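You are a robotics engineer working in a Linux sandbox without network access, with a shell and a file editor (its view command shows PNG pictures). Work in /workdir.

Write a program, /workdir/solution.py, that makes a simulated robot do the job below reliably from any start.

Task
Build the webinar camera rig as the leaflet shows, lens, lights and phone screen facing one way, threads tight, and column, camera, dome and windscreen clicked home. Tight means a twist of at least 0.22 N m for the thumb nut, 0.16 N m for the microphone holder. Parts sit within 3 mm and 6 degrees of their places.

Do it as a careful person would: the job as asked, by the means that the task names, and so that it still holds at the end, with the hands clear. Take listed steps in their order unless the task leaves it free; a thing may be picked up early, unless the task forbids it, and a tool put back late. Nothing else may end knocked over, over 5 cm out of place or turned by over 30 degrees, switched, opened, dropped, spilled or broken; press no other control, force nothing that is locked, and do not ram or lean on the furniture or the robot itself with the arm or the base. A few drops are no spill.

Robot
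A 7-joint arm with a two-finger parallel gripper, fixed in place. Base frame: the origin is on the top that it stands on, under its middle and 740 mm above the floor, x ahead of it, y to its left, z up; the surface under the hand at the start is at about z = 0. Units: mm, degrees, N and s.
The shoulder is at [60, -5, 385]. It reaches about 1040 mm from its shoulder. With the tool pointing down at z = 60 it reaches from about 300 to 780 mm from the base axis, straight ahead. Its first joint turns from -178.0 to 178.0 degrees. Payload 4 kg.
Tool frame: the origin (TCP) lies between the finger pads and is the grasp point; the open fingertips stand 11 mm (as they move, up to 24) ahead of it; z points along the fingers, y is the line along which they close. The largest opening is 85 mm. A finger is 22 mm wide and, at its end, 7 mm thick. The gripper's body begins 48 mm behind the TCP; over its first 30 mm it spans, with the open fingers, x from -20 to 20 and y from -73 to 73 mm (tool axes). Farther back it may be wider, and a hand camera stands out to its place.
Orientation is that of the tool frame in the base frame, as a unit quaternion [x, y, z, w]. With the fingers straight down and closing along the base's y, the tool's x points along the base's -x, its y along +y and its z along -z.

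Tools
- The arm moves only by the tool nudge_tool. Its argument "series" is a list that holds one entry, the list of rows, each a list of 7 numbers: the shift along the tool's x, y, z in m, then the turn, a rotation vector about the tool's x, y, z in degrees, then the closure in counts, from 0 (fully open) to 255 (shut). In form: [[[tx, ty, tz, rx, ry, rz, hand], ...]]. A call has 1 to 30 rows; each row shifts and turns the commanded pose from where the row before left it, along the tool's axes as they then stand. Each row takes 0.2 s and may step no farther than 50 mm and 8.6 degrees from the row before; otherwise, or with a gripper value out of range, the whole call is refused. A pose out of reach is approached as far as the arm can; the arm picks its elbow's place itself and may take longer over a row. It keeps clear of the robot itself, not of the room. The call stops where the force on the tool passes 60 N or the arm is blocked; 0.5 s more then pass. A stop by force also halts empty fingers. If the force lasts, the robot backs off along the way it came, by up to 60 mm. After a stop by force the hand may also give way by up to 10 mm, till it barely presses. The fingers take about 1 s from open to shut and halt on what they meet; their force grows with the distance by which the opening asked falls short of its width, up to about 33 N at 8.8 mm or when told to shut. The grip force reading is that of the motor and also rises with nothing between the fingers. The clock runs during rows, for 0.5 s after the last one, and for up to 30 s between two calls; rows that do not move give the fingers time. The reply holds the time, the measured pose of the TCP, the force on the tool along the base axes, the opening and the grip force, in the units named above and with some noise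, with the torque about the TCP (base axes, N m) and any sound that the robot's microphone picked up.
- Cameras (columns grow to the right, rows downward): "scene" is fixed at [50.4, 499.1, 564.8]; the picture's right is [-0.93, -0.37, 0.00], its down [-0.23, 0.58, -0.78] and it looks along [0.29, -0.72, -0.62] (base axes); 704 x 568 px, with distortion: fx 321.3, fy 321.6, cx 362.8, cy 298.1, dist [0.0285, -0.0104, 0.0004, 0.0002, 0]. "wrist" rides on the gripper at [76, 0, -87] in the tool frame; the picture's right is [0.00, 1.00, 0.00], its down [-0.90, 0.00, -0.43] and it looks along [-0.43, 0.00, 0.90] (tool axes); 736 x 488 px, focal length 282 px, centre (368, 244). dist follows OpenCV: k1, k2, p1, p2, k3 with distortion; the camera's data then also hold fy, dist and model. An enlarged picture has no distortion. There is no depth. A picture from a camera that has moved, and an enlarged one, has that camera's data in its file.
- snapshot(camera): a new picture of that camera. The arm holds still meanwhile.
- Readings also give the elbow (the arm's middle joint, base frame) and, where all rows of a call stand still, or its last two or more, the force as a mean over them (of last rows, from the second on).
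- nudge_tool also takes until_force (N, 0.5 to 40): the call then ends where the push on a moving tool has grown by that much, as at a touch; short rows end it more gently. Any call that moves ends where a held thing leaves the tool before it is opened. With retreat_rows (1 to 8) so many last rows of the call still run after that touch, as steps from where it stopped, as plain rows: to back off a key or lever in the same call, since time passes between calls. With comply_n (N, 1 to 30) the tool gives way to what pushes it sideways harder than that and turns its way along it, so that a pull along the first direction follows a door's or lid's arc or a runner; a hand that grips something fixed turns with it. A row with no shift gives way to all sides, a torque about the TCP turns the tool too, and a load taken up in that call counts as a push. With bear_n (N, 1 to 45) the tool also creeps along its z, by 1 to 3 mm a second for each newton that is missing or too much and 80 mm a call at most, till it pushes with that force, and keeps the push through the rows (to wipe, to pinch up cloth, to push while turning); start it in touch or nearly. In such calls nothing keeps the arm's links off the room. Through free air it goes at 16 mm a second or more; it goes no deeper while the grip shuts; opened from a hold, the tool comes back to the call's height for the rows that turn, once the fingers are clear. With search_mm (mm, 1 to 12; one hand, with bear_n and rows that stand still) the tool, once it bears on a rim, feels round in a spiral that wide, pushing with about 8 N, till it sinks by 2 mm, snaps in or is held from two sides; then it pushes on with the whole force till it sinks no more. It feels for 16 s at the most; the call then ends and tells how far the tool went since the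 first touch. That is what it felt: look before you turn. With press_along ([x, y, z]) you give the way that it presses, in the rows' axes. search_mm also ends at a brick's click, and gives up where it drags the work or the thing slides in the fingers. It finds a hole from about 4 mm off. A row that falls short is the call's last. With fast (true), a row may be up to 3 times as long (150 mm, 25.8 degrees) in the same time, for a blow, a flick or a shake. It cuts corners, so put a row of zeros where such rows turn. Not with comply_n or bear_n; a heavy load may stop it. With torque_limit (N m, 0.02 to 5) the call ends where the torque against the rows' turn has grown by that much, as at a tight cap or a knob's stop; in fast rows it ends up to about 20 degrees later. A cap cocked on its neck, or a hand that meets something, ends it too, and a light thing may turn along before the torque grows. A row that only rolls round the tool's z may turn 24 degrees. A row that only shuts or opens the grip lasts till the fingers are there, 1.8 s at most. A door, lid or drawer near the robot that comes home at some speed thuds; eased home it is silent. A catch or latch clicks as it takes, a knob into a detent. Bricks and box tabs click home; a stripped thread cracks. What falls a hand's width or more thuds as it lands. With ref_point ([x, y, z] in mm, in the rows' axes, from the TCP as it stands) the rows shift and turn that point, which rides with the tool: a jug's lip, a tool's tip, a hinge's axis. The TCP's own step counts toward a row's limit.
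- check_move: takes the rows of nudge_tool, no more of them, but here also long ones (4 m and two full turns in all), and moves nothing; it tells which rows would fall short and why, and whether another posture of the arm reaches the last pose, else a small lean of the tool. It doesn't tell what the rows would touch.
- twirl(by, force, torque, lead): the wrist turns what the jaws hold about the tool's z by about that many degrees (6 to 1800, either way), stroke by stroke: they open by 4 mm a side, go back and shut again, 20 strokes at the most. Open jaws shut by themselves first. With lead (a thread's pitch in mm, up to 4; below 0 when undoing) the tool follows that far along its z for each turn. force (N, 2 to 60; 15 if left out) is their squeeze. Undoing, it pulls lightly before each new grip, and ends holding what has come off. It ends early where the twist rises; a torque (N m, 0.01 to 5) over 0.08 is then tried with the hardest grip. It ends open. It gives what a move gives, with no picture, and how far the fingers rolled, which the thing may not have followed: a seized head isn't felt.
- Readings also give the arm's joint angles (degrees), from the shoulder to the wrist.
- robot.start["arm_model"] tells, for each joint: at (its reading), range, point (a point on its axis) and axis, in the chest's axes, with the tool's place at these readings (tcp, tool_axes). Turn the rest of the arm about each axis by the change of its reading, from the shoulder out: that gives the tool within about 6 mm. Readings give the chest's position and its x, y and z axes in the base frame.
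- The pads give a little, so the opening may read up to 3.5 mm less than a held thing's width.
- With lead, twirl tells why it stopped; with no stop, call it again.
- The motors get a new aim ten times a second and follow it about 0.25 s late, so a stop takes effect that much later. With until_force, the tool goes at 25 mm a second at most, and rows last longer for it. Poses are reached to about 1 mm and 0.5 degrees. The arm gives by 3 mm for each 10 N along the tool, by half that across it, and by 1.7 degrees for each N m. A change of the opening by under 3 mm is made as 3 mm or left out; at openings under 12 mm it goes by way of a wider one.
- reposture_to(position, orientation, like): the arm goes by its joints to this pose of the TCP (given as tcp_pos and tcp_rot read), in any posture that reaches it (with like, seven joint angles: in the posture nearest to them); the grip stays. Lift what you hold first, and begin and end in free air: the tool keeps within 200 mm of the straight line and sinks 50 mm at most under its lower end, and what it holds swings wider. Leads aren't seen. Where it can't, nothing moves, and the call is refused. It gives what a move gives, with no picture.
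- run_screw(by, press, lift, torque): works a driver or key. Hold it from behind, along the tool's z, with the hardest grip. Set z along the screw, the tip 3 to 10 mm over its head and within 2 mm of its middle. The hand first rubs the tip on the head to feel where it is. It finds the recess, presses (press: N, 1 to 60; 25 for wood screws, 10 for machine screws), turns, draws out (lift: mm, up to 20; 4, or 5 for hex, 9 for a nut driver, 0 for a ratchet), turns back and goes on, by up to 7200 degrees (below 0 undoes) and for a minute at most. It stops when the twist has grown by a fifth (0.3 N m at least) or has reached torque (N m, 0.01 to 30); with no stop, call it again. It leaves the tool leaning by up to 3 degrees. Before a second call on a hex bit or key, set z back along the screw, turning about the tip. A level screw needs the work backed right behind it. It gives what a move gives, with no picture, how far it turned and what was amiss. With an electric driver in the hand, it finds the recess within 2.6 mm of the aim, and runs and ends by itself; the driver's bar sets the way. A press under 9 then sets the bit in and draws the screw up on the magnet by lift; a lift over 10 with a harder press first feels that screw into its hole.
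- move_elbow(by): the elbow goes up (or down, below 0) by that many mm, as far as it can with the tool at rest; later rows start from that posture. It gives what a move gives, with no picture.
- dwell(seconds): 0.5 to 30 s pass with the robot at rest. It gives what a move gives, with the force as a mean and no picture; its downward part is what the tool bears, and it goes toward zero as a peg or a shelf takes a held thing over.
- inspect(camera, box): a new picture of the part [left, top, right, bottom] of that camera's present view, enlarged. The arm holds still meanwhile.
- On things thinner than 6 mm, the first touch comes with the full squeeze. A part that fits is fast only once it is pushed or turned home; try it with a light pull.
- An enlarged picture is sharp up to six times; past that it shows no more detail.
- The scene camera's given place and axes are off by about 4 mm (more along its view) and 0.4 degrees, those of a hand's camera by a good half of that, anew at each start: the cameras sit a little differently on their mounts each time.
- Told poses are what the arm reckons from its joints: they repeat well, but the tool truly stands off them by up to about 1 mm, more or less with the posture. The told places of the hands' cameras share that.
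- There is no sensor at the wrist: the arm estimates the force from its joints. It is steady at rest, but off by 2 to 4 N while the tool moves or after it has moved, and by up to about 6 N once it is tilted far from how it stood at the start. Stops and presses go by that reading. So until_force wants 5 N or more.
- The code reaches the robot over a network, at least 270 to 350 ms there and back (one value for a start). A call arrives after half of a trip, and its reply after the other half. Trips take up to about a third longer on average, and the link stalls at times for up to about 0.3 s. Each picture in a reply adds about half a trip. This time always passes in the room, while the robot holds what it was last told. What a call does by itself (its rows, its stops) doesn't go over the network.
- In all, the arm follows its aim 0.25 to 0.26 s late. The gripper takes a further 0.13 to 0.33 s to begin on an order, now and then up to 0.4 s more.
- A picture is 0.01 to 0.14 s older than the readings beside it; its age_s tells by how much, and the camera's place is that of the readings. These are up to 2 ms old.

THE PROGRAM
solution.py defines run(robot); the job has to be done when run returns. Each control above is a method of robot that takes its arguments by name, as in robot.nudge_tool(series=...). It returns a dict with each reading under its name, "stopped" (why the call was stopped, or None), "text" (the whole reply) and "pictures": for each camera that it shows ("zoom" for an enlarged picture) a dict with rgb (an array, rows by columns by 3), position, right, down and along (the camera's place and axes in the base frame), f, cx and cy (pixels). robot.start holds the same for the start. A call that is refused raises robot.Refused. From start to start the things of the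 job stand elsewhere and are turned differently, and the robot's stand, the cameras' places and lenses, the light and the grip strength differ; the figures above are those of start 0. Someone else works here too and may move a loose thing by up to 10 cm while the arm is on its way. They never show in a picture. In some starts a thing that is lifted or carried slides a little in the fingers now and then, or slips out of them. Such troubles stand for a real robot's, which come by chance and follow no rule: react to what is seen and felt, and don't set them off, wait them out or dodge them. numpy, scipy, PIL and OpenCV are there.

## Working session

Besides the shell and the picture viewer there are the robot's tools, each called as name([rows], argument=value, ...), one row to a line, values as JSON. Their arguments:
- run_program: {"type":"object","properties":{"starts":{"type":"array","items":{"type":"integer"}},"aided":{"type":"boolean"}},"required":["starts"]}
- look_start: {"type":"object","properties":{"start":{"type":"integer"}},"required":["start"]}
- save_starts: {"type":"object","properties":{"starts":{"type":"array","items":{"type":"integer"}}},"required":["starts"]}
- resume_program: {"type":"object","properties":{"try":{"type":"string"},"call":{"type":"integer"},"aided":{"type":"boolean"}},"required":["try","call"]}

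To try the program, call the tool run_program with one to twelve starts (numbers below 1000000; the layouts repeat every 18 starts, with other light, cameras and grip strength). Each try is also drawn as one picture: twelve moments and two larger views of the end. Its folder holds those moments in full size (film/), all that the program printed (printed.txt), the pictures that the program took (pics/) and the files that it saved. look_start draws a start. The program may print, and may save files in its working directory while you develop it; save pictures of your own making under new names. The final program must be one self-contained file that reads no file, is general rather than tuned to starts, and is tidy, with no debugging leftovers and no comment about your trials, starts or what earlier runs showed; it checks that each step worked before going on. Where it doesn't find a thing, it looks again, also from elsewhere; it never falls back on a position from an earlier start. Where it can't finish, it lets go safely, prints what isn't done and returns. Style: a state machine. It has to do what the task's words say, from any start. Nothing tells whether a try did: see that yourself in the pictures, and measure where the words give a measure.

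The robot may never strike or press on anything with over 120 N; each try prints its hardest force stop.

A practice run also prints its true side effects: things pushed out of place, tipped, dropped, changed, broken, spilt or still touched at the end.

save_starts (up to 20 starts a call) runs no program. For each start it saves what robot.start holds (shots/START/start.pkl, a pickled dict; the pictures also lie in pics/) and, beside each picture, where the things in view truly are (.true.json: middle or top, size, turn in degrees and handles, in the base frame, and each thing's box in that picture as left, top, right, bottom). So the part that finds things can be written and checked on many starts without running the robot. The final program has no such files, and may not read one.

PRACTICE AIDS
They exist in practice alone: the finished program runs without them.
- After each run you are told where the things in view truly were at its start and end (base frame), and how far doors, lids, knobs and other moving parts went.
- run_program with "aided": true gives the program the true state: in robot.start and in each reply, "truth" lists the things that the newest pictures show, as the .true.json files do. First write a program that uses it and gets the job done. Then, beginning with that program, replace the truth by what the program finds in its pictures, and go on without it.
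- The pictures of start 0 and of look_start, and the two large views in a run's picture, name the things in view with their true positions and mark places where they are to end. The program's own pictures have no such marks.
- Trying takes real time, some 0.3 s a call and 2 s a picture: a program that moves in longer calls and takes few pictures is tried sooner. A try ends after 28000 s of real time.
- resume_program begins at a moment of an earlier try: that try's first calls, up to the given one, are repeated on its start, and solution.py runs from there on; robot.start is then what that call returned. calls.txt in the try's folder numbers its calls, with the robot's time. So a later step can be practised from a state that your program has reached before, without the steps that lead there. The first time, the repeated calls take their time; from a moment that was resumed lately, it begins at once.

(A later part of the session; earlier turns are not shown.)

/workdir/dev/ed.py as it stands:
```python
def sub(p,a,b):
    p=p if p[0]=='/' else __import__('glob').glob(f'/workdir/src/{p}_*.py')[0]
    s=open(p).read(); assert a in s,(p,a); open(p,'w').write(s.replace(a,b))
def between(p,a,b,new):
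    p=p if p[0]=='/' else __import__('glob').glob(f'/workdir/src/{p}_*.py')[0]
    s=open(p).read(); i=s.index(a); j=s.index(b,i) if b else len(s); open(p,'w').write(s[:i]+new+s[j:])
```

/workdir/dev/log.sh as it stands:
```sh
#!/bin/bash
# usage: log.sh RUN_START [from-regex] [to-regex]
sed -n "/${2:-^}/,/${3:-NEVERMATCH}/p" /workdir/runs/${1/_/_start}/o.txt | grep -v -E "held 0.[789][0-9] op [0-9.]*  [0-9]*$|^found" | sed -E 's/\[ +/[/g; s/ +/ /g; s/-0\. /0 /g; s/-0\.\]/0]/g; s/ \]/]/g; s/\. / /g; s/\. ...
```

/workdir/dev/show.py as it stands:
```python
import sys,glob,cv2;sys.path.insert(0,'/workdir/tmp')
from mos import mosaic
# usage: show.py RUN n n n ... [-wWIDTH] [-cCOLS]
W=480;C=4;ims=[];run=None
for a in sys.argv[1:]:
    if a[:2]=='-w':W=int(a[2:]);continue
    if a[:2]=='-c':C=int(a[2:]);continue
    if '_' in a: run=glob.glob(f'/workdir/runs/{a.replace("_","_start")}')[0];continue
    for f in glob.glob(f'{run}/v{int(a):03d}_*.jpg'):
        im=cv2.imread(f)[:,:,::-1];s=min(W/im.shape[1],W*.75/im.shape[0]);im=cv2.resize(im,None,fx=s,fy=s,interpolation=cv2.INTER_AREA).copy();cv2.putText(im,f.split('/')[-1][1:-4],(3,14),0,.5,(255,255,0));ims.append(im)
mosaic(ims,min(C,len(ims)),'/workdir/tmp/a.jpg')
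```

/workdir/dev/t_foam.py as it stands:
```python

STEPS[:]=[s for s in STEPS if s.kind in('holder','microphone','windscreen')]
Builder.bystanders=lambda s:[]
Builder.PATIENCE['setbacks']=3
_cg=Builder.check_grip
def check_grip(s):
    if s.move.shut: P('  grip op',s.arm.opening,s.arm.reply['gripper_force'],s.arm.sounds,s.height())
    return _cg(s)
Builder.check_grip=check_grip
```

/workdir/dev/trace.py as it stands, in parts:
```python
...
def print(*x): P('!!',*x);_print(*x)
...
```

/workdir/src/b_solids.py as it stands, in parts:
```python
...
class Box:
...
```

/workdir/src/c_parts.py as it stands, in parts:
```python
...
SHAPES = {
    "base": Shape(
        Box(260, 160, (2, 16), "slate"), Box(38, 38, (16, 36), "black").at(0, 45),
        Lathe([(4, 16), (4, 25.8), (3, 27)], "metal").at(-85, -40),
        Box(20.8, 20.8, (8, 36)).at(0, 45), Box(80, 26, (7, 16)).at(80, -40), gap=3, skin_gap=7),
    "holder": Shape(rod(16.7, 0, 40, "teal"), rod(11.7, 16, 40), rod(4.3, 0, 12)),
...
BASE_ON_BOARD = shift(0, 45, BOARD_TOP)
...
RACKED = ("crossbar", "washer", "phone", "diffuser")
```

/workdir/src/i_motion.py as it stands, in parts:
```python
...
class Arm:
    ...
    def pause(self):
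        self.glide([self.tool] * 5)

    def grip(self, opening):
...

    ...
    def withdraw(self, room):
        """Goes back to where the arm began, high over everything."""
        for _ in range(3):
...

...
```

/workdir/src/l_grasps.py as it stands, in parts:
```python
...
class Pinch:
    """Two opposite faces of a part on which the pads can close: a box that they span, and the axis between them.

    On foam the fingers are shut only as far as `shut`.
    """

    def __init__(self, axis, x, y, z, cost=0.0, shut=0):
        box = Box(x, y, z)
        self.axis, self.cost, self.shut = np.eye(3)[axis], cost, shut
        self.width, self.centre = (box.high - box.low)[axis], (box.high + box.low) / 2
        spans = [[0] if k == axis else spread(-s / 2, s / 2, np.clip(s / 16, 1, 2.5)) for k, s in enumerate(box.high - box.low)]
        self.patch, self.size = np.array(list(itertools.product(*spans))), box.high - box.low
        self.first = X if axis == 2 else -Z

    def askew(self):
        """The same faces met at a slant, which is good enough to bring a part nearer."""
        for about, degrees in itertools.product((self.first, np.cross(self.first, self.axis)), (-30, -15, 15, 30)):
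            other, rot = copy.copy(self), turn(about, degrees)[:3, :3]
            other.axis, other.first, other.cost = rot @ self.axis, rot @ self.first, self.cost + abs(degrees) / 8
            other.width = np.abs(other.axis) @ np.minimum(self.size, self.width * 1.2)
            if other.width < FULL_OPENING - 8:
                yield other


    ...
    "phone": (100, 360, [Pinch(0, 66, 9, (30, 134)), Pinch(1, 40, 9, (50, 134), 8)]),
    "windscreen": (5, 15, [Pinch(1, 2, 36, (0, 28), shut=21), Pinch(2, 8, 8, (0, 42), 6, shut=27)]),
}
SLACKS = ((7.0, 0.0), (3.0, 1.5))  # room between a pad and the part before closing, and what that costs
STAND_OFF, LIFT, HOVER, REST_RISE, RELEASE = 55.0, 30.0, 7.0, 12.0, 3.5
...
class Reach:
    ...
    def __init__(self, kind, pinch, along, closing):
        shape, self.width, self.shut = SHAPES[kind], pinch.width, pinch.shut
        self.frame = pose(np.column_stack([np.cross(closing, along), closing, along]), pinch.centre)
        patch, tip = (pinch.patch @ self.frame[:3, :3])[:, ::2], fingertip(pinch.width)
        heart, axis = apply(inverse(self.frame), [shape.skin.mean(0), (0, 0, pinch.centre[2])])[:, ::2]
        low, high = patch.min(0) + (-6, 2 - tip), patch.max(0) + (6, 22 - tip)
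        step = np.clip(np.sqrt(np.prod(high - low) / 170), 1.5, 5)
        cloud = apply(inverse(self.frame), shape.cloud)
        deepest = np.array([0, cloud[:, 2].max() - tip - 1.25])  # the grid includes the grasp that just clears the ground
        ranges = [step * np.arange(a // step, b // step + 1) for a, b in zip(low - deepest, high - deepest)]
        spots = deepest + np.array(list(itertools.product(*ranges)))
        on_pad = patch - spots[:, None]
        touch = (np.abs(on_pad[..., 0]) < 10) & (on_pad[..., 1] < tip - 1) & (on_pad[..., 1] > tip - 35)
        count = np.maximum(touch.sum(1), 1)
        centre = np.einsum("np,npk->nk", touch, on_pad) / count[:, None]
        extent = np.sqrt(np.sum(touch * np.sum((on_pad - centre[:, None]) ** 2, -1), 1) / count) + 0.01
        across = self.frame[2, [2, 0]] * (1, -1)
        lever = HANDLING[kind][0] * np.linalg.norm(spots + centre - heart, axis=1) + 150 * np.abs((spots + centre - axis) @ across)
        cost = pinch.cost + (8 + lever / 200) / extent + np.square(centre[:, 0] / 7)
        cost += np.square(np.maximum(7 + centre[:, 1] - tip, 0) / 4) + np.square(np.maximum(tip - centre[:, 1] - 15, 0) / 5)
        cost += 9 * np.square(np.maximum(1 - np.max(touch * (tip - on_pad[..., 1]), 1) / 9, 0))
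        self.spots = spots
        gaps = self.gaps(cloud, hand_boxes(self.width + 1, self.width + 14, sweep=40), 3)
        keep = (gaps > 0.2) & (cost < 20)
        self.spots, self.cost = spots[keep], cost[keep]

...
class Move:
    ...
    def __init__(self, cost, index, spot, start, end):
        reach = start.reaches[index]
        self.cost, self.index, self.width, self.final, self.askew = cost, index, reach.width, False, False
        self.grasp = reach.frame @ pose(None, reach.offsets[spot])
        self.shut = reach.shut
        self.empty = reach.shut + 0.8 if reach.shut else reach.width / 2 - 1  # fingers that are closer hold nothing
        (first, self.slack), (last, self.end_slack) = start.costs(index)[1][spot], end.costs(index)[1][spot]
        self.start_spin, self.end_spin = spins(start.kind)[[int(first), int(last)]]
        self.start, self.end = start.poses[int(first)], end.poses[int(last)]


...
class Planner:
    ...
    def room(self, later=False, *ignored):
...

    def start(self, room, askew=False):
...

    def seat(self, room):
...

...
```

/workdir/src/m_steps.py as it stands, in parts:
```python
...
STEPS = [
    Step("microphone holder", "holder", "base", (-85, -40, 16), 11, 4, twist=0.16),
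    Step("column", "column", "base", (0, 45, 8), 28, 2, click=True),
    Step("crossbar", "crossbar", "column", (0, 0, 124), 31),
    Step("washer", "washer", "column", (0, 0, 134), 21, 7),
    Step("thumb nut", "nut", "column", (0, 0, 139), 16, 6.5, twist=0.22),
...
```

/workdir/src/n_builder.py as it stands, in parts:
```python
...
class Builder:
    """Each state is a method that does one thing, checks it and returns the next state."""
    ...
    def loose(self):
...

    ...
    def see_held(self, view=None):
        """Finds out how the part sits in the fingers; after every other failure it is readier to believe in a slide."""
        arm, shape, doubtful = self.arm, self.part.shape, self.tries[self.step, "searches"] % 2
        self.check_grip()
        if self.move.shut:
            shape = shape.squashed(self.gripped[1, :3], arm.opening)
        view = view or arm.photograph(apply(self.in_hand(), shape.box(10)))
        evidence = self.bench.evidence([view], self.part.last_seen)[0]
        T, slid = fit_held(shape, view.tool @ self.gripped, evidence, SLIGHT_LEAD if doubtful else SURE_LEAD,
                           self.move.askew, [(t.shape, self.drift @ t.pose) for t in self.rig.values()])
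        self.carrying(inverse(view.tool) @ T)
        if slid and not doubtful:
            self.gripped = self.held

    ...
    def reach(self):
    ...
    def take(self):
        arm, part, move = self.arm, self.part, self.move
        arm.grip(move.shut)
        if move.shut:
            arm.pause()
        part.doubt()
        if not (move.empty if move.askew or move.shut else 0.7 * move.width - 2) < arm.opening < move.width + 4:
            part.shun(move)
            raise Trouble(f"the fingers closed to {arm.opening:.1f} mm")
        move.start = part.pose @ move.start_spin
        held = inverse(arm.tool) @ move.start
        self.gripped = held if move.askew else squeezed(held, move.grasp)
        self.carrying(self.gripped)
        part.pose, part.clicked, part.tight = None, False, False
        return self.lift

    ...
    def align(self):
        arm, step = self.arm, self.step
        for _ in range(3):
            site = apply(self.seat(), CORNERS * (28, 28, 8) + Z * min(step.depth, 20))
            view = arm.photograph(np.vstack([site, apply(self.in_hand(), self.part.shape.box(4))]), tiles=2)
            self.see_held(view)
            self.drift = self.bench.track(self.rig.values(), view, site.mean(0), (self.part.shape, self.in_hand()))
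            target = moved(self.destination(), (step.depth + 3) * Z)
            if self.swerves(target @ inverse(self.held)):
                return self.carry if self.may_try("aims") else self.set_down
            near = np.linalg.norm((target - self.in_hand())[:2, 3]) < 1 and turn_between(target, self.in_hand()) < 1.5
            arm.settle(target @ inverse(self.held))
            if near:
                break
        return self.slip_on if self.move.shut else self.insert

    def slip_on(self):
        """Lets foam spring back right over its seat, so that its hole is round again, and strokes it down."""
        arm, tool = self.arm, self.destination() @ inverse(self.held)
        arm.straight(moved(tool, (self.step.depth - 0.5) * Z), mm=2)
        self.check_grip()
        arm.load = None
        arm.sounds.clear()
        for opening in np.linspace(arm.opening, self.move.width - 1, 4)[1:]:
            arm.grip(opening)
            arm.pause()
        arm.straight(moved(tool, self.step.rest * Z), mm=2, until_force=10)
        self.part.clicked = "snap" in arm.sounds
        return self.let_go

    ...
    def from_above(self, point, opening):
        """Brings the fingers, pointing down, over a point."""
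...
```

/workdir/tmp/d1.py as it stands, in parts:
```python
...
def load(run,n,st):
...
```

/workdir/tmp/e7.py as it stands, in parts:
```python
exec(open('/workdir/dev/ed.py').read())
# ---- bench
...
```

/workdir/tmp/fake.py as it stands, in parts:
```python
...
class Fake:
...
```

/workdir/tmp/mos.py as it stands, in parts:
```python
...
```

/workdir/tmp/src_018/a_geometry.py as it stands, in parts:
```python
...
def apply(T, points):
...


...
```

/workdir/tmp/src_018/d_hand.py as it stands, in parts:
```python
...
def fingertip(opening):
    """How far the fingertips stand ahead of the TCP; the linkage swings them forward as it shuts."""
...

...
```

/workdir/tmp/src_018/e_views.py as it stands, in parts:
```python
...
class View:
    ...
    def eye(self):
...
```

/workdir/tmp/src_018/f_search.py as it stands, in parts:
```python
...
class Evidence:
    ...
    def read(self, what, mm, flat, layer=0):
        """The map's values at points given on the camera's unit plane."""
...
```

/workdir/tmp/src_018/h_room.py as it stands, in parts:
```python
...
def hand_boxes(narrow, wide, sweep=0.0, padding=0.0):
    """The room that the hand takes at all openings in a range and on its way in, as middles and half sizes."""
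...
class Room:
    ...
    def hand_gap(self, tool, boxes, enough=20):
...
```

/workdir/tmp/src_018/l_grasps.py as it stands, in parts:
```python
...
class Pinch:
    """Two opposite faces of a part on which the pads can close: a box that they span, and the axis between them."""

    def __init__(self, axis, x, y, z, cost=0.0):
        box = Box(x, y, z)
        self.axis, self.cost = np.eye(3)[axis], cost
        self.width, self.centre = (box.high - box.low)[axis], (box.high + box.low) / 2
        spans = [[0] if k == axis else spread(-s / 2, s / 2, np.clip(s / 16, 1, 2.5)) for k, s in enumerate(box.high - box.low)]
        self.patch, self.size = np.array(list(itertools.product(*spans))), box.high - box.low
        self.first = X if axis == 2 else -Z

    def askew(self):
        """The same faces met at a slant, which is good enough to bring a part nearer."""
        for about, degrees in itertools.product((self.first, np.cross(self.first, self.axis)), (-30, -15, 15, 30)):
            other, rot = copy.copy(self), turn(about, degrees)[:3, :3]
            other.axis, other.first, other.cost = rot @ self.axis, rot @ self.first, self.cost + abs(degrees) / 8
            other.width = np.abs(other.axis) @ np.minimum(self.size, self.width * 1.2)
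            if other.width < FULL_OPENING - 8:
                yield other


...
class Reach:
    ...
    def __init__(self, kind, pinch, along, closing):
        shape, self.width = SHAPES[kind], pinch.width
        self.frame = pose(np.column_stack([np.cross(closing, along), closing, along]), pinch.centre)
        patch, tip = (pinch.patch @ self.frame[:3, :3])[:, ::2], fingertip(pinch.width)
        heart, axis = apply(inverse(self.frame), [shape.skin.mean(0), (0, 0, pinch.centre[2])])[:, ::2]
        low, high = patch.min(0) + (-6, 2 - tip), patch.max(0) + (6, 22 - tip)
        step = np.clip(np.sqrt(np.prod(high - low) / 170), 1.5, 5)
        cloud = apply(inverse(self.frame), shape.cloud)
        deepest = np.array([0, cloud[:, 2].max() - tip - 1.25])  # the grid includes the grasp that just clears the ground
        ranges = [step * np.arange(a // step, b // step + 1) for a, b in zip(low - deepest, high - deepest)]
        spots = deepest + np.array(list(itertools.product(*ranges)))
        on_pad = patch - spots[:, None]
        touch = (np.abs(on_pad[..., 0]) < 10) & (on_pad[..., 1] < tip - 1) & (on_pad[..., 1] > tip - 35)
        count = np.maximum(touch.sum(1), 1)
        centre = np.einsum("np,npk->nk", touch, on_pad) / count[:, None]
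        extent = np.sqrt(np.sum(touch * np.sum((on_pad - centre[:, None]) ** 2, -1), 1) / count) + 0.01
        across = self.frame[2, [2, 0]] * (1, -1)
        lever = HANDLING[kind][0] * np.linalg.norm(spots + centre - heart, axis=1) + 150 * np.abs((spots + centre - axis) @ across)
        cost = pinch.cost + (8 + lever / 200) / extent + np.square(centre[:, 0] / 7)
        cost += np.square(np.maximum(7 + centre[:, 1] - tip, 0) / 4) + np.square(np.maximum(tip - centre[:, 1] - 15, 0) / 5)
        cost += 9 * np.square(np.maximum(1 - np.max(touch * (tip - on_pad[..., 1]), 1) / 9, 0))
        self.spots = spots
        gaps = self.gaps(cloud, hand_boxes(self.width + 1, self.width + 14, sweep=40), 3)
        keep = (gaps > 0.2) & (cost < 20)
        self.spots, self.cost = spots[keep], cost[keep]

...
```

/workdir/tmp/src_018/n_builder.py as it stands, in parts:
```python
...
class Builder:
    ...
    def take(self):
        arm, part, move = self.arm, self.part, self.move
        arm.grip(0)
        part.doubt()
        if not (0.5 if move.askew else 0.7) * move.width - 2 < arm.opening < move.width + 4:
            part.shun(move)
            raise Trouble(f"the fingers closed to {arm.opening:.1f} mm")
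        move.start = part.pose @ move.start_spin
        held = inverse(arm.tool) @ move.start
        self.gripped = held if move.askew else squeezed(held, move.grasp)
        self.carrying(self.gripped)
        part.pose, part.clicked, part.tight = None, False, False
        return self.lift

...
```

run_program(starts=[42,45,47,44,43,46])

```text
start 42: the program ran to its end; ended at 380 s after 156 calls; force stops 0; side effects: none; picture: runs/022_start42/film.png
truly, at the start (base frame, mm): crossbar middle [390.0, 457.0, 29.0], turned 180.0 degrees; thick washer middle [580.0, 460.0, 19.0], turned 180.0 degrees; video light middle [219.0, 386.0, 29.0], turned -105.0 degrees; diffuser middle [180.0, 465.0, 41.0], turned 180.0 degrees; video light middle [107.0, 394.0, 27.0], turned 96.0 degrees; diffuser middle [70.0, 465.0, 41.0], turned 180.0 degrees; pencil microphone middle [523.0, 139.0, 25.0], turned 125.0 degrees; phone cradle middle [-32.0, 362.0, 23.0], turned 12.0 degrees; pink phone middle [70.0, 260.0, 75.0], turned 180.0 degrees; square column middle [666.0, 500.0, 21.0], turned 102.0 degrees; thumb nut middle [811.0, 439.0, 10.0], turned -55.0 degrees; small camera middle [658.0, 206.0, 36.0], turned 121.0 degrees; signal dome middle [578.0, 324.0, 17.0], turned -119.0 degrees; microphone holder middle [700.0, 333.0, 28.0], turned -32.0 degrees; foam windscreen middle [757.0, 254.0, 29.0], turned 38.0 degrees; rig leaflet middle [455.0, 8.0, 133.0], turned -174.0 degrees
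truly, at the end (base frame, mm): crossbar middle [391.0, 457.0, 29.0], turned 180.0 degrees; thick washer middle [580.0, 460.0, 19.0], turned 180.0 degrees; video light middle [220.0, 384.0, 30.0], turned -104.0 degrees; diffuser middle [180.0, 465.0, 41.0], turned 180.0 degrees; video light middle [108.0, 394.0, 27.0], turned 97.0 degrees; diffuser middle [70.0, 465.0, 41.0], turned 180.0 degrees; pencil microphone middle [475.0, 340.0, 84.0], turned 163.0 degrees; phone cradle middle [-33.0, 362.0, 23.0], turned 12.0 degrees; pink phone middle [70.0, 260.0, 75.0], turned 180.0 degrees; square column middle [666.0, 500.0, 21.0], turned 103.0 degrees; thumb nut middle [811.0, 439.0, 10.0], turned -55.0 degrees; small camera middle [658.0, 206.0, 36.0], turned 121.0 degrees; signal dome middle [578.0, 324.0, 17.0], turned -119.0 degrees; microphone holder middle [475.0, 340.0, 44.0], turned -156.0 degrees; foam windscreen middle [475.0, 340.0, 123.0], turned 65.0 degrees; rig leaflet middle [455.0, 7.0, 133.0], turned -174.0 degrees
windscreen: the part has moved
The rig is built.

start 45: the program ran to its end; ended at 357 s after 151 calls; force stops 0; side effects: none; picture: runs/022_start45/film.png
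truly, at the start (base frame, mm): crossbar middle [390.0, 507.0, 29.0], turned 180.0 degrees; thick washer middle [580.0, 510.0, 19.0], turned 180.0 degrees; video light middle [-28.0, 421.0, 17.0], turned 40.0 degrees; diffuser middle [180.0, 515.0, 41.0], turned 180.0 degrees; video light middle [133.0, 371.0, 20.0], turned 158.0 degrees; diffuser middle [70.0, 515.0, 41.0], turned 180.0 degrees; pencil microphone middle [487.0, 237.0, 52.0], turned -11.0 degrees; phone cradle middle [180.0, 310.0, 25.0], turned 180.0 degrees; pink phone middle [70.0, 310.0, 75.0], turned 180.0 degrees; square column middle [687.0, 359.0, 23.0], turned -16.0 degrees; thumb nut middle [761.0, 454.0, 17.0], turned -53.0 degrees; small camera middle [587.0, 390.0, 36.0], turned 131.0 degrees; signal dome middle [841.0, 318.0, 9.0], turned 53.0 degrees; microphone holder middle [719.0, 238.0, 28.0], turned 159.0 degrees; foam windscreen middle [742.0, 542.0, 29.0], turned 63.0 degrees; rig leaflet middle [425.0, 57.0, 133.0], turned -178.0 degrees
truly, at the end (base frame, mm): crossbar middle [390.0, 507.0, 29.0], turned 180.0 degrees; thick washer middle [580.0, 510.0, 19.0], turned 180.0 degrees; video light middle [-29.0, 421.0, 17.0], turned 41.0 degrees; diffuser middle [180.0, 515.0, 41.0], turned 180.0 degrees; video light middle [133.0, 371.0, 20.0], turned 158.0 degrees; diffuser middle [70.0, 515.0, 41.0], turned 180.0 degrees; pencil microphone middle [474.0, 390.0, 84.0], turned 53.0 degrees; phone cradle middle [180.0, 310.0, 25.0], turned 180.0 degrees; pink phone middle [70.0, 310.0, 75.0], turned 180.0 degrees; square column middle [688.0, 359.0, 23.0], turned -16.0 degrees; thumb nut middle [761.0, 454.0, 17.0], turned -53.0 degrees; small camera middle [587.0, 390.0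, 36.0], turned 130.0 degrees; signal dome middle [841.0, 318.0, 9.0], turned 53.0 degrees; microphone holder middle [475.0, 390.0, 44.0], turned -143.0 degrees; foam windscreen middle [474.0, 390.0, 123.0], turned -177.0 degrees; rig leaflet middle [425.0, 57.0, 133.0], turned -178.0 degrees
The rig is built.

start 47: the program ran to its end; ended at 438 s after 171 calls; force stops 0; side effects: rig foam is still touched; picture: runs/022_start47/film.png
truly, at the start (base frame, mm): crossbar middle [340.0, 507.0, 29.0], turned 180.0 degrees; thick washer middle [530.0, 510.0, 19.0], turned 180.0 degrees; video light middle [-81.0, 461.0, 18.0], turned 10.0 degrees; diffuser middle [130.0, 515.0, 41.0], turned 180.0 degrees; video light middle [-12.0, 392.0, 20.0], turned -2.0 degrees; diffuser middle [20.0, 515.0, 41.0], turned 180.0 degrees; pencil microphone middle [587.0, 271.0, 52.0], turned -61.0 degrees; phone cradle middle [140.0, 331.0, 25.0], turned -15.0 degrees; pink phone middle [20.0, 310.0, 75.0], turned 180.0 degrees; square column middle [645.0, 450.0, 23.0], turned 148.0 degrees; thumb nut middle [571.0, 570.0, 10.0], turned -55.0 degrees; small camera middle [655.0, 369.0, 36.0], turned -151.0 degrees; signal dome middle [694.0, 207.0, 9.0], turned -170.0 degrees; microphone holder middle [702.0, 281.0, 28.0], turned 94.0 degrees; foam windscreen middle [786.0, 484.0, 18.0], turned -92.0 degrees; rig leaflet middle [354.0, 68.0, 133.0], turned -169.0 degrees
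truly, at the end (base frame, mm): crossbar middle [340.0, 507.0, 29.0], turned 180.0 degrees; thick washer middle [530.0, 510.0, 19.0], turned 180.0 degrees; video light middle [-81.0, 461.0, 18.0], turned 10.0 degrees; diffuser middle [130.0, 515.0, 41.0], turned 180.0 degrees; video light middle [-12.0, 392.0, 20.0], turned -2.0 degrees; diffuser middle [20.0, 515.0, 41.0], turned 180.0 degrees; pencil microphone middle [424.0, 389.0, 84.0], turned -44.0 degrees; phone cradle middle [140.0, 331.0, 25.0], turned -15.0 degrees; pink phone middle [20.0, 310.0, 75.0], turned 180.0 degrees; square column middle [644.0, 450.0, 23.0], turned 148.0 degrees; thumb nut middle [571.0, 570.0, 10.0], turned -55.0 degrees; small camera middle [655.0, 369.0, 36.0], turned -151.0 degrees; signal dome middle [694.0, 207.0, 9.0], turned -170.0 degrees; microphone holder middle [425.0, 390.0, 44.0], turned 82.0 degrees; foam windscreen middle [443.0, 94.0, 328.0], turned 99.0 degrees; rig leaflet middle [354.0, 68.0, 133.0], turned -169.0 degrees
windscreen: the part has left the fingers
windscreen: the part has left the fingers
windscreen: the part has slipped out
windscreen: the part isn't to be seen
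Not done: windscreen

start 44: the program ran to its end; ended at 343 s after 143 calls; force stops 0; side effects: none; picture: runs/022_start44/film.png
truly, at the start (base frame, mm): crossbar middle [507.0, 310.0, 29.0], turned 90.0 degrees; thick washer middle [510.0, 120.0, 19.0], turned 90.0 degrees; video light middle [573.0, 519.0, 18.0], turned 72.0 degrees; diffuser middle [515.0, 520.0, 41.0], turned 90.0 degrees; video light middle [360.0, 619.0, 20.0], turned 103.0 degrees; diffuser middle [515.0, 630.0, 41.0], turned 90.0 degrees; pencil microphone middle [237.0, 248.0, 52.0], turned 151.0 degrees; phone cradle middle [420.0, 730.0, 23.0], turned 29.0 degrees; pink phone middle [310.0, 630.0, 75.0], turned 90.0 degrees; square column middle [479.0, -5.0, 24.0], turned -29.0 degrees; thumb nut middle [339.0, 21.0, 17.0], turned -23.0 degrees; small camera middle [224.0, 25.0, 28.0], turned 108.0 degrees; signal dome middle [405.0, -54.0, 17.0], turned -132.0 degrees; microphone holder middle [349.0, 97.0, 28.0], turned 136.0 degrees; foam windscreen middle [572.0, -71.0, 25.0], turned -84.0 degrees; rig parts board middle [395.0, 310.0, 15.0], turned 90.0 degrees
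truly, at the end (base frame, mm): crossbar middle [507.0, 310.0, 29.0], turned 90.0 degrees; thick washer middle [510.0, 120.0, 19.0], turned 90.0 degrees; video light middle [574.0, 519.0, 18.0], turned 72.0 degrees; diffuser middle [515.0, 520.0, 41.0], turned 90.0 degrees; video light middle [360.0, 619.0, 20.0], turned 103.0 degrees; diffuser middle [515.0, 630.0, 41.0], turned 90.0 degrees; pencil microphone middle [390.0, 225.0, 84.0], turned -124.0 degrees; phone cradle middle [420.0, 731.0, 23.0], turned 29.0 degrees; pink phone middle [310.0, 630.0, 75.0], turned 90.0 degrees; square column middle [480.0, -5.0, 24.0], turned -29.0 degrees; thumb nut middle [339.0, 21.0, 17.0], turned -23.0 degrees; small camera middle [224.0, 25.0, 28.0], turned 108.0 degrees; signal dome middle [405.0, -54.0, 17.0], turned -132.0 degrees; microphone holder middle [390.0, 225.0, 44.0], turned -142.0 degrees; foam windscreen middle [390.0, 225.0, 123.0], turned 145.0 degrees; rig parts board middle [395.0, 310.0, 15.0], turned 90.0 degrees
The rig is built.

start 43: the program ran to its end; ended at 389 s after 162 calls; force stops 0; side effects: none; picture: runs/022_start43/film.png
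truly, at the start (base frame, mm): crossbar middle [578.0, -139.0, 29.0], turned 45.0 degrees; thick washer middle [445.0, -276.0, 19.0], turned 45.0 degrees; video light middle [806.0, 221.0, 19.0], turned -134.0 degrees; diffuser middle [732.0, 4.0, 41.0], turned 45.0 degrees; video light middle [753.0, 116.0, 33.0], turned -45.0 degrees; diffuser middle [810.0, 81.0, 41.0], turned 45.0 degrees; pencil microphone middle [242.0, -242.0, 52.0], turned 43.0 degrees; phone cradle middle [588.0, 124.0, 25.0], turned 61.0 degrees; pink phone middle [665.0, 226.0, 75.0], turned 45.0 degrees; square column middle [352.0, -149.0, 23.0], turned 130.0 degrees; thumb nut middle [260.0, -339.0, 17.0], turned -179.0 degrees; small camera middle [198.0, -142.0, 36.0], turned -15.0 degrees; signal dome middle [331.0, -405.0, 17.0], turned 49.0 degrees; microphone holder middle [268.0, -88.0, 28.0], turned -162.0 degrees; foam windscreen middle [386.0, -252.0, 29.0], turned 147.0 degrees; rig leaflet middle [314.0, 198.0, 133.0], turned 36.0 degrees
truly, at the end (base frame, mm): crossbar middle [578.0, -139.0, 29.0], turned 45.0 degrees; thick washer middle [446.0, -276.0, 19.0], turned 45.0 degrees; video light middle [807.0, 221.0, 19.0], turned -133.0 degrees; diffuser middle [732.0, 4.0, 41.0], turned 45.0 degrees; video light middle [753.0, 116.0, 33.0], turned -45.0 degrees; diffuser middle [810.0, 81.0, 41.0], turned 45.0 degrees; pencil microphone middle [435.0, -116.0, 84.0], turned -177.0 degrees; phone cradle middle [588.0, 124.0, 25.0], turned 61.0 degrees; pink phone middle [665.0, 226.0, 75.0], turned 45.0 degrees; square column middle [351.0, -149.0, 23.0], turned 130.0 degrees; thumb nut middle [260.0, -339.0, 17.0], turned -179.0 degrees; small camera middle [198.0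, -142.0, 36.0], turned -15.0 degrees; signal dome middle [331.0, -405.0, 17.0], turned 49.0 degrees; microphone holder middle [435.0, -117.0, 44.0], turned -88.0 degrees; foam windscreen middle [435.0, -116.0, 123.0], turned -107.0 degrees; rig leaflet middle [314.0, 198.0, 133.0], turned 36.0 degrees
The rig is built.

start 46: the program ran to its end; ended at 458 s after 191 calls; force stops 0; side effects: none; picture: runs/022_start46/film.png
truly, at the start (base frame, mm): crossbar middle [390.0, 507.0, 29.0], turned 180.0 degrees; thick washer middle [580.0, 510.0, 19.0], turned 180.0 degrees; video light middle [162.0, 573.0, 18.0], turned -171.0 degrees; diffuser middle [180.0, 515.0, 41.0], turned 180.0 degrees; video light middle [74.0, 357.0, 20.0], turned 150.0 degrees; diffuser middle [70.0, 515.0, 41.0], turned 180.0 degrees; pencil microphone middle [641.0, 321.0, 52.0], turned 131.0 degrees; phone cradle middle [190.0, 353.0, 25.0], turned 18.0 degrees; pink phone middle [70.0, 310.0, 75.0], turned 180.0 degrees; square column middle [575.0, 452.0, 27.0], turned 120.0 degrees; thumb nut middle [711.0, 397.0, 17.0], turned 69.0 degrees; small camera middle [647.0, 549.0, 36.0], turned -57.0 degrees; signal dome middle [560.0, 317.0, 17.0], turned -30.0 degrees; microphone holder middle [700.0, 269.0, 28.0], turned 94.0 degrees; foam windscreen middle [837.0, 312.0, 18.0], turned 93.0 degrees; rig base middle [390.0, 350.0, 26.0], turned 180.0 degrees
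truly, at the end (base frame, mm): crossbar middle [390.0, 507.0, 29.0], turned 180.0 degrees; thick washer middle [580.0, 510.0, 19.0], turned 180.0 degrees; video light middle [162.0, 573.0, 18.0], turned -171.0 degrees; diffuser middle [180.0, 515.0, 41.0], turned 180.0 degrees; video light middle [74.0, 357.0, 20.0], turned 150.0 degrees; diffuser middle [70.0, 515.0, 41.0], turned 180.0 degrees; pencil microphone middle [474.0, 390.0, 84.0], turned 180.0 degrees; phone cradle middle [190.0, 353.0, 25.0], turned 18.0 degrees; pink phone middle [70.0, 310.0, 75.0], turned 180.0 degrees; square column middle [574.0, 452.0, 27.0], turned 120.0 degrees; thumb nut middle [711.0, 397.0, 17.0], turned 69.0 degrees; small camera middle [647.0, 549.0, 36.0], turned -57.0 degrees; signal dome middle [560.0, 317.0, 17.0], turned -30.0 degrees; microphone holder middle [475.0, 390.0, 44.0], turned -177.0 degrees; foam windscreen middle [474.0, 390.0, 123.0], turned 73.0 degrees; rig base middle [390.0, 350.0, 26.0], turned -180.0 degrees
windscreen: the fingers closed to 18.9 mm
The rig is built.
```

```bash
cd /workdir; for s in 47 46; do W=200 dev/log.sh 022_$s "== windscreen" | head -50; echo -----; done; for s in 42 43 44 45; do W=200 dev/log.sh 022_$s "== windscreen" | grep -v -E "grip op|examine|confirm"; done
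```

```text
== windscreen call 99 base [0 0 0][0 0 0] t 285.70 cpu 67 real 625
 examine windscreen 0.78 [-446 -90 18] tilt 89 [-0.1 0.4 0.1][13.2 -0.8 -0.2] [17 18]
 plan rest 3.52 tilt 33>30 w 36.0 slack 7.0 at [17.1 0 13.3] [72 -115 26.6] cpu 83
 confirm True 0.73 [0 -0.6 0.7][-0.1 0.3 0.2] 19
 #111 [] t=324 z=34.2 F=[-1.0 0.4 -2.0] row 5: the held thing left the tool 
 grip op 23.20 6.70 set() 20.99
 held 0.70 op 23.20 [-0.5 0 -0.3][0.6 -0.4 -1] 20
 grip op 23.20 7.00 set() 17.72
 #119 [5] t=346 h=-0.3 F=[-1.8 -0.6 1.0] row 8: TOUCH 
 grip op 23.20 6.90 set() -0.23
 examine windscreen 0.79 [70 -137 26] tilt 89 [2.1 0.2 -1][1.2 -4.7 -0.3] [22 23]
 plan final 3.30 tilt 15>74 w 36.0 slack 7.0 at [-14.9 0 18] cpu 90
 confirm True 0.89 [0.1 0 -0.1][-0.1 -0.5 -0.1] 24
 #134 [14] t=375 h=-61.7 F=[-0.6 -0.2 -0.2] row 4: the held thing left the tool 
!! windscreen: the part has left the fingers
 #135 [] t=376 h=-61.0 F=[-0.2 -0.8 1.1] row 3: the held thing left the tool 
!! windscreen: the part has left the fingers
 grip op 20.40 7.30 set() -61.00
!! windscreen: the part has slipped out
 look_for windscreen 0.32 LOST
!! windscreen: the part isn't to be seen
!! Not done: windscreen
-----
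== windscreen call 105 base [0 0 0][0 0 0] t 289.40 cpu 68 real 673
 examine windscreen 0.80 [-448 83 18] tilt 89 [0.5 -0.2 0.3][4.4 0.4 0.1] [18 19]
 plan rest 2.05 tilt 31>30 w 36.0 slack 7.0 at [12.1 0 10.1] [72.1 -115 26] cpu 83
 confirm True 0.82 [0 0.1 0][-0.9 -0.1 -0.1] 20
 grip op 22.70 6.50 set() 20.79
 grip op 22.70 7.80 set() 17.19
 grip op 22.70 7.90 set() -2.32
 examine windscreen 0.79 [79 -134 26] tilt 90 [-6.5 -1.3 -0.2][0.4 5 1] [23 24]
 plan final 3.36 tilt 16>75 w 36.0 slack 7.0 at [-14.9 0 18] cpu 89
 confirm True 0.84 [0.1 0 -0.3][-0.1 0.5 0] 25
!! windscreen: the fingers closed to 18.9 mm
 examine windscreen 0.81 [73 -133 26] tilt 90 [6.2 -0.8 0.4][-0.1 18.4 0] [26 27 28]
 plan final 3.36 tilt 16>75 w 36.0 slack 7.0 at [14.9 0 18] cpu 93
 confirm True 0.87 [0.2 0 0.2][-0.3 1.1 -0.1] 29
 grip op 22.70 5.60 set() -46.11
 held 0.57 op 22.70 30
 grip op 22.70 5.90 set() 37.85
 held 0.61 op 22.70 31
 aligned: seat moved [-0.1 -0.1 0] off [0.8 0.4 29.5][0 0 -0.3]
 grip op 22.70 5.90 set() 25.84
 seat True 0.88 [0 0.7 0.5][0.8 0.3 1.1] [32 33]
 #183 [36] t=445 z=167.0 F=[-0.9 -2.2 36.0] heard: snap
 seat True 0.80 [0 -0.6 0.2][-0.5 0.7 5.4] [34 35]
== end call 189 base [0 0 0][0 0 0] t 449.70 cpu 96 real 954
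!! The rig is built.
-----
== windscreen call 96 base [0 0 0][0 0 0] t 278.10 cpu 69 real 667
 plan final 1.55 tilt 14>15 w 36.0 slack 7.0 at [-3.9 0 28.5] cpu 73
!! windscreen: the part has moved
 plan final 1.55 tilt 16>15 w 36.0 slack 7.0 at [-3.9 0 28.5] cpu 77
 held 0.62 op 23.10 23
 held 0.64 op 23.10 24
 held 0.62 op 23.10 25
 aligned: seat moved [0.2 -0.5 0] off [1.2 -0.3 28.4][0 0 0]
 seat True 0.68 [-0.4 -0.9 1.6][-1.5 1 -0.1] [26 27]
 #149 [36] t=371 z=166.8 F=[-4.7 -4.3 36.1] heard: snap
 seat True 0.64 [0.9 -0.2 0.8][0.1 -0.1 5.1] [28 29]
== end call 155 base [0 0 0][0 0 0] t 375.50 cpu 80 real 842
!! The rig is built.
== windscreen call 115 base [0 0 0][0 0 0] t 299.40 cpu 68 real 653
 plan final 1.45 tilt 0>0 w 36.0 slack 7.0 at [0 0 27.8] cpu 73
 aligned: seat moved [-0.6 -0.6 0.2] off [0.2 0.5 29.2][0.1 -0.4 -0.1]
 seat True 0.88 [0.7 0.4 2.2][0.2 0.1 0.1] [25 26]
 #155 [36] t=376 z=167.1 F=[-5.3 -0.9 35.6] heard: snap
 seat True 0.90 [0.4 -0.3 0.5][0 -0.2 -0.9] [27 28]
== end call 161 base [0 0 0][0 0 0] t 381.60 cpu 76 real 806
!! The rig is built.
== windscreen call 96 base [0 0 0][0 0 0] t 261.10 cpu 67 real 609
 plan final 1.59 tilt 10>15 w 36.0 slack 7.0 at [-2.3 0 31.4] cpu 71
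 held 0.70 op 23.20 [-0.7 0 -0.6][0.1 0 0] 20
 aligned: seat moved [-0.4 0.3 0] off [0.5 -0.8 28.8][0 0.2 -0.2]
 #119 [] t=302 h=25.7 F=[1.3 -0.6 -1.1] row 3: the held thing left the tool 
 seat True 0.76 [-0.2 0.9 1.6][-0.1 0.3 -2.6] [22 23]
 #136 [36] t=331 z=166.9 F=[-4.6 -2.7 38.2] heard: snap
 seat True 0.92 [0.5 -0.6 -0.2][0 0.2 1.4] [24 25]
== end call 142 base [0 0 0][0 0 0] t 336.00 cpu 74 real 761
!! The rig is built.
== windscreen call 105 base [0 0 0][0 0 0] t 276.80 cpu 69 real 627
 plan final 2.61 tilt 30>30 w 36.0 slack 7.0 at [-6 0 34.7] cpu 73
 aligned: seat moved [0 0 0] off [0.9 0.1 29.4][-0.2 -0.1 0.4]
 seat True 0.92 [-0.2 -0.4 0.6][0 0.4 0.3] [23 24]
 #144 [9] t=347 z=167.0 F=[0.8 2.3 4.4] heard: snap
 seat True 0.93 [0 0.2 0.4][0.1 0.3 0.7] [25 26]
== end call 150 base [0 0 0][0 0 0] t 352.20 cpu 75 real 760
!! The rig is built.
```

```bash
cd /workdir; cat > /tmp/e1.py <<'EOF'
exec(open('/workdir/dev/ed.py').read())
sub('l','''    """Two opposite faces of a part on which the pads can close: a box that they span, and the axis between them.

    On foam the fingers are shut only as far as `shut`.
    """

    def __init__(self, axis, x, y, z, cost=0.0, shut=0):
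        box = Box(x, y, z)
        self.axis, self.cost, self.shut = np.eye(3)[axis], cost, shut
''','''    """Two opposite faces of a part on which the pads can close: a box that they span, and the axis between them."""

    def __init__(self, axis, x, y, z, cost=0.0):
        box = Box(x, y, z)
        self.axis, self.cost = np.eye(3)[axis], cost
''')
sub('l','[Pinch(1, 2, 36, (0, 28), shut=21), Pinch(2, 8, 8, (0, 42), 6, shut=27)]),\n}\n','[Pinch(1, 2, 36, (0, 28)), Pinch(2, 8, 8, (0, 42), 6)]),\n}\nFOAM = "windscreen"\n')
sub('l','shape, self.width, self.shut = SHAPES[kind], pinch.width, pinch.shut','shape, self.width = SHAPES[kind], pinch.width')
between('l','        self.shut = reach.shut\n','        (first, self.slack)','''        self.empty = reach.width / (4 if start.kind == FOAM else 2) - 1  # fingers that are closer hold nothing
''')
sub('n','''        arm.grip(move.shut)
        if move.shut:
            arm.pause()
''','''        arm.grip(0)
''')
sub('n','move.askew or move.shut else','move.askew or part.kind == FOAM else')
sub('n','''        if self.move.shut:
            shape =''','''        if self.part.kind == FOAM:
            shape =''')
sub('n','self.slip_on if self.move.shut else','self.slip_on if step.kind == FOAM else')
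sub('n','self.move.width - 1, 4)[1:]','self.move.width - 1, 5)[1:]')
sub('/workdir/dev/t_foam.py','s.move.shut','s.part.kind==FOAM')
EOF
python3 /tmp/e1.py; cat > tmp/p4.py <<'EOF'
exec(open('/workdir/tmp/fake.py').read())
import time
for n in range(18):
    f=Fake(n);B=Builder(f);b=B.bench;b.board,b.leaflet.pose,P=pickle.load(open(f'data/st{n}.pkl','rb'));b.base.pose=b.board@BASE_ON_BOARD
    for t,(k,T) in zip(b.parts,P): t.pose=T;t.racked=k in RACKED
    out=[]
    for s in STEPS:
        B.step=s;B.part=[t for t in B.loose() if t.kind==s.kind][0]
        B.part.pose=B.seat();B.rig[s.name]=B.part
        if s.name in sys.argv[1:]:
            part=B.part;t=time.time()
            try:
                tool=B.from_above(apply(part.pose, part.shape.high * Z) + fingertip(0) * Z, 0)
                boxes=hand_boxes(0,0,sweep=STAND_OFF)
                out.append((s.name,round(b.room(part).hand_gap(tool,boxes,20),1),round(time.time()-t,1)))
            except NoWay: out.append((s.name,'NOWAY'))
            B.arm.withdraw(b.room())
    print(n,out)
EOF
OMP_NUM_THREADS=1 timeout 550 python3 tmp/p4.py windscreen phone microphone cradle "right diffuser" dome camera
```

```text
0 [('camera', np.float64(20.0), 0.0), ('dome', np.float64(16.0), 0.0), ('right diffuser', np.float64(16.0), 0.0), ('cradle', np.float64(0.6), 0.4), ('microphone', np.float64(4.8), 0.1), ('phone', np.float64(16.9), 0.0), ('windscreen', np.float64(11.8), 0.1)]
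1 [('camera', np.float64(20.0), 0.0), ('dome', np.float64(16.0), 0.0), ('right diffuser', np.float64(16.0), 0.0), ('cradle', np.float64(0.7), 0.1), ('microphone', np.float64(9.7), 0.1), ('phone', np.float64(5.1), 0.0), ('windscreen', np.float64(1.9), 0.1)]
2 [('camera', np.float64(20.0), 0.0), ('dome', np.float64(16.0), 0.0), ('right diffuser', np.float64(15.9), 0.0), ('cradle', np.float64(0.4), 0.1), ('microphone', np.float64(5.0), 0.1), ('phone', np.float64(3.9), 0.0), ('windscreen', np.float64(10.5), 0.1)]
3 [('camera', np.float64(20.0), 0.0), ('dome', np.float64(16.0), 0.0), ('right diffuser', np.float64(15.9), 0.0), ('cradle', np.float64(0.6), 0.1), ('microphone', np.float64(9.7), 0.0), ('phone', np.float64(5.0), 0.0), ('windscreen', np.float64(10.4), 0.0)]
4 [('camera', np.float64(20.0), 0.0), ('dome', np.float64(16.0), 0.0), ('right diffuser', np.float64(16.0), 0.0), ('cradle', np.float64(0.3), 0.3), ('microphone', np.float64(4.7), 0.0), ('phone', np.float64(16.9), 0.1), ('windscreen', np.float64(6.3), 0.0)]
5 [('camera', np.float64(20.0), 0.0), ('dome', np.float64(16.0), 0.0), ('right diffuser', np.float64(16.0), 0.0), ('cradle', np.float64(0.4), 0.1), ('microphone', np.float64(5.1), 0.1), ('phone', np.float64(4.2), 0.0), ('windscreen', np.float64(10.4), 0.0)]
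6 [('camera', np.float64(20.0), 0.0), ('dome', np.float64(16.0), 0.0), ('right diffuser', np.float64(16.0), 0.0), ('cradle', np.float64(0.7), 0.3), ('microphone', np.float64(5.1), 0.1), ('phone', np.float64(5.0), 0.1), ('windscreen', np.float64(1.9), 0.1)]
7 [('camera', np.float64(20.0), 0.0), ('dome', np.float64(16.0), 0.0), ('right diffuser', np.float64(15.9), 0.0), ('cradle', np.float64(0.3), 0.4), ('microphone', np.float64(4.6), 0.1), ('phone', np.float64(14.9), 0.0), ('windscreen', np.float64(8.8), 0.1)]
8 [('camera', np.float64(20.0), 0.0), ('dome', np.float64(16.0), 0.0), ('right diffuser', np.float64(16.0), 0.0), ('cradle', np.float64(0.6), 0.3), ('microphone', np.float64(4.0), 0.1), ('phone', np.float64(16.9), 0.1), ('windscreen', np.float64(6.3), 0.1)]
9 [('camera', np.float64(20.0), 0.0), ('dome', np.float64(16.0), 0.0), ('right diffuser', np.float64(16.0), 0.0), ('cradle', np.float64(0.6), 0.2), ('microphone', np.float64(9.8), 0.1), ('phone', np.float64(5.0), 0.0), ('windscreen', np.float64(1.9), 0.0)]
10 [('camera', np.float64(20.0), 0.0), ('dome', np.float64(16.0), 0.0), ('right diffuser', np.float64(16.0), 0.0), ('cradle', np.float64(0.8), 0.2), ('microphone', np.float64(9.7), 0.1), ('phone', np.float64(5.1), 0.0), ('windscreen', np.float64(1.9), 0.1)]
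11 [('camera', np.float64(20.0), 0.0), ('dome', np.float64(16.0), 0.0), ('right diffuser', np.float64(16.0), 0.0), ('cradle', np.float64(0.6), 0.3), ('microphone', np.float64(9.9), 0.1), ('phone', np.float64(4.9), 0.0), ('windscreen', np.float64(1.8), 0.0)]
12 [('camera', np.float64(20.0), 0.0), ('dome', np.float64(16.0), 0.0), ('right diffuser', np.float64(15.9), 0.1), ('cradle', np.float64(0.4), 0.3), ('microphone', np.float64(9.7), 0.1), ('phone', np.float64(4.9), 0.1), ('windscreen', np.float64(1.7), 0.1)]
13 [('camera', np.float64(20.0), 0.0), ('dome', np.float64(16.0), 0.0), ('right diffuser', np.float64(15.9), 0.0), ('cradle', np.float64(0.4), 0.2), ('microphone', np.float64(9.8), 0.1), ('phone', np.float64(4.2), 0.1), ('windscreen', np.float64(1.8), 0.1)]
14 [('camera', np.float64(20.0), 0.0), ('dome', np.float64(16.0), 0.0), ('right diffuser', np.float64(16.0), 0.0), ('cradle', np.float64(0.7), 0.3), ('microphone', np.float64(5.0), 0.1), ('phone', np.float64(5.1), 0.1), ('windscreen', np.float64(1.9), 0.1)]
15 [('camera', np.float64(20.0), 0.0), ('dome', np.float64(16.0), 0.0), ('right diffuser', np.float64(16.0), 0.0), ('cradle', np.float64(0.6), 0.3), ('microphone', np.float64(5.0), 0.1), ('phone', np.float64(5.1), 0.1), ('windscreen', np.float64(2.0), 0.1)]
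16 [('camera', np.float64(20.0), 0.0), ('dome', np.float64(16.0), 0.0), ('right diffuser', np.float64(15.9), 0.0), ('cradle', np.float64(0.4), 0.2), ('microphone', np.float64(9.9), 0.0), ('phone', np.float64(5.0), 0.0), ('windscreen', np.float64(1.9), 0.0)]
17 [('camera', np.float64(20.0), 0.0), ('dome', np.float64(16.0), 0.0), ('right diffuser', np.float64(16.0), 0.0), ('cradle', np.float64(0.6), 0.1), ('microphone', np.float64(4.6), 0.1), ('phone', np.float64(9.8), 0.0), ('windscreen', np.float64(6.5), 0.1)]
```

```bash
cd /workdir; W=200 dev/log.sh 018_42 "== cradle" "== micro"; W=200 dev/log.sh 018_43 "== phone" "== wind"; W=200 dev/log.sh 018_47 "== right light" "== left diff";  W=200 dev/log.sh 022_42 "== winds" "has moved"; for s in 42 43 44 45 46 47; do W=200 dev/log.sh 018_$s "== phone" "== wind" | grep seat; done
```

```text
== cradle call 434 base [0 0 0][0 0 0] t 1126.80 cpu 282 real 2522
 examine cradle 0.86 [424 -16 24] tilt 9 [-0.4 -0.2 -3][0.2 -0.4 -0.3] [94 95]
 plan final 5.36 tilt 36>45 w 24.0 slack 7.0 at [-18 0 35] cpu 285
 confirm True 0.93 [0 0.8 -0.6][0.1 0.3 -0.2] 96
 held 0.43 op 24.00 97
!! cradle: no clear way with the part
 held 0.44 op 24.00 98
 held SLID 0.46 op 24.00 [2.5 0 2.8][-0.2 0.7 0.1] 99
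 #453 [5] t=1192 h=0.6 F=[1.3 0.2 1.5] row 8: TOUCH 
 examine cradle 0.77 [105 -128 26] tilt 0 [-0.4 -0.3 0][0.3 0 0] [100 101]
 plan final 3.53 tilt 30>30 w 78.0 slack 7.0 at [0 -2.1 36.8] cpu 310
 confirm True 0.89 [0.2 -0.1 -0.4][0 -0.2 0] 102
 aligned: seat moved [-0.3 -0.8 0.2] off [-0.6 0.7 12.2][0.1 -0.1 0]
 #480 [7] t=1234 h=0.1 F=[1.8 -1.0 2.0] row 7: TOUCH 
 inserted [-0.3 -0.5 0.1][-0.2 0.3 0] 
 seat True 0.86 [-0.6 -1.3 0.2][0.4 0.3 0] [106 107]
== microphone call 487 base [0 0 0][0 0 0] t 1241.30 cpu 312 real 2750
== phone call 518 base [0 0 0][0 0 0] t 1280.00 cpu 217 real 2709
 plan final 12.62 tilt 15>15 w 66.0 slack 7.0 at [0 -5.4 140.6] cpu 219
 confirm True 0.72 [1 0 0][-0.3 -0.2 0] 111
 aligned: seat moved [0.8 0.2 0] off [0.6 0.3 28.3][0.1 -0.1 0.1]
 #544 [7] t=1327 h=-0.5 F=[-0.8 1.5 0.5] row 13: TOUCH 
 inserted [-1.2 -0.1 -0.5][0 0.2 0.1] 
 seat True 0.65 [-0.8 0.3 1][2 1.8 -0.6] [116 117]
== windscreen call 551 base [0 0 0][0 0 0] t 1334.20 cpu 222 real 2811
== right light call 335 base [0 0 0][0 0 0] t 903.40 cpu 123 real 1756
 examine light 0.81 [422 -66 16] tilt 92 [-0.5 0.1 -0.9][1 -0.4 0.5] [72 73]
 plan rest 5.16 tilt 23>60 w 56.0 slack 7.0 at [31.8 17 45] [69.8 -151.5 45.6] cpu 128
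 confirm True 0.88 [0.1 0 1.2][-0.1 0.3 0] 74
 examine light 0.77 [88 -121 45] tilt 90 [0.2 0.3 0.1][0 0.4 0.5] [77 78]
 plan final 6.70 tilt 30>60 w 14.0 slack 7.0 at [13.7 5 80] cpu 132
!! right light: no clear way to the part
 plan final 7.27 tilt 45>45 w 14.0 slack 7.0 at [11.7 5 74.9] cpu 134
 confirm True 0.70 [0.1 0 0][0 -0.1 -0.1] 79
 aligned: seat moved [0 0 0] off [-0.4 0.5 20.6][-0.2 0.4 -0.2]
 #387 [7] t=1010 h=-0.6 F=[-0.4 0.7 -0.2] row 10: TOUCH 
 inserted [-0.2 -0.3 -0.5][0 -0.1 0] 
 seat True 0.74 [-0.2 -0.2 -1.5][0 -0.2 -0.2] [83 84]
== left diffuser call 394 base [0 0 0][0 0 0] t 1017.90 cpu 138 real 1957
== windscreen call 96 base [0 0 0][0 0 0] t 278.10 cpu 69 real 667
 examine windscreen 0.77 [-367 91 27] tilt 1 [-1.3 0.5 -0.8][-0.1 1.2 -44] [17 18]
 plan final 1.55 tilt 14>15 w 36.0 slack 7.0 at [-3.9 0 28.5] cpu 73
 confirm False 0.06 [0 0 0][0 0 0] 19
!! windscreen: the part has moved
 aligned: seat moved [0.1 0.1 0] off [0.4 -0.4 28][0.1 -0.1 -0.3]
 seat True 0.80 [0 -0.1 0.4][-0.6 -0.1 -0.4] [121 122]
 aligned: seat moved [0.8 0.2 0] off [0.6 0.3 28.3][0.1 -0.1 0.1]
 seat True 0.65 [-0.8 0.3 1][2 1.8 -0.6] [116 117]
 aligned: seat moved [0.2 -0.1 0] off [-0.4 -0.1 27.7][-0.1 0 -0.1]
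 seat True 0.65 [1.1 0.2 0.2][0 0.1 -0.1] [114 115]
 aligned: seat moved [0.1 0.8 -0.1] off [0.3 0.9 28.1][-0.1 0.1 0.2]
 seat True 0.74 [0.7 0 0.3][-0.1 0.1 0.8] [120 121]
 aligned: seat moved [0.1 0.2 -0.1] off [-0.3 0.5 28][-0.3 0.1 0]
 seat True 0.77 [-0.5 -1.2 0.3][-0.7 0.3 0.7] [122 123]
 aligned: seat moved [-0.3 0.3 -0.1] off [-0.5 -0.8 27.7][-0.4 0.1 0.2]
 seat True 0.75 [-0.3 0.7 -0.8][3.6 -0.2 -0.2] [114 115]
 aligned: seat moved [0.1 0.9 -0.2] off [-0.5 0.4 27.5][0.1 0 -0.2]
 seat True 0.76 [-0.3 1.9 -0.2][0.1 -0.2 0.9] [121 122]
```

```bash
cd /workdir; W=200 dev/log.sh 022_42 "== winds" | sed -n 4,8p; python3 dev/show.py 022_42 18 19 20 22 -c4 -w440
```

```text
 confirm False 0.06 [0 0 0][0 0 0] 19
!! windscreen: the part has moved
 examine windscreen 0.71 [-372 27 29] tilt 1 [6.6 64.3 1.1][0.8 -2 52.8] [20 21]
 plan final 1.55 tilt 16>15 w 36.0 slack 7.0 at [-3.9 0 28.5] cpu 77
 confirm True 0.79 [-1 -0.2 -1.5][-0.8 1.3 0.3] 22
```

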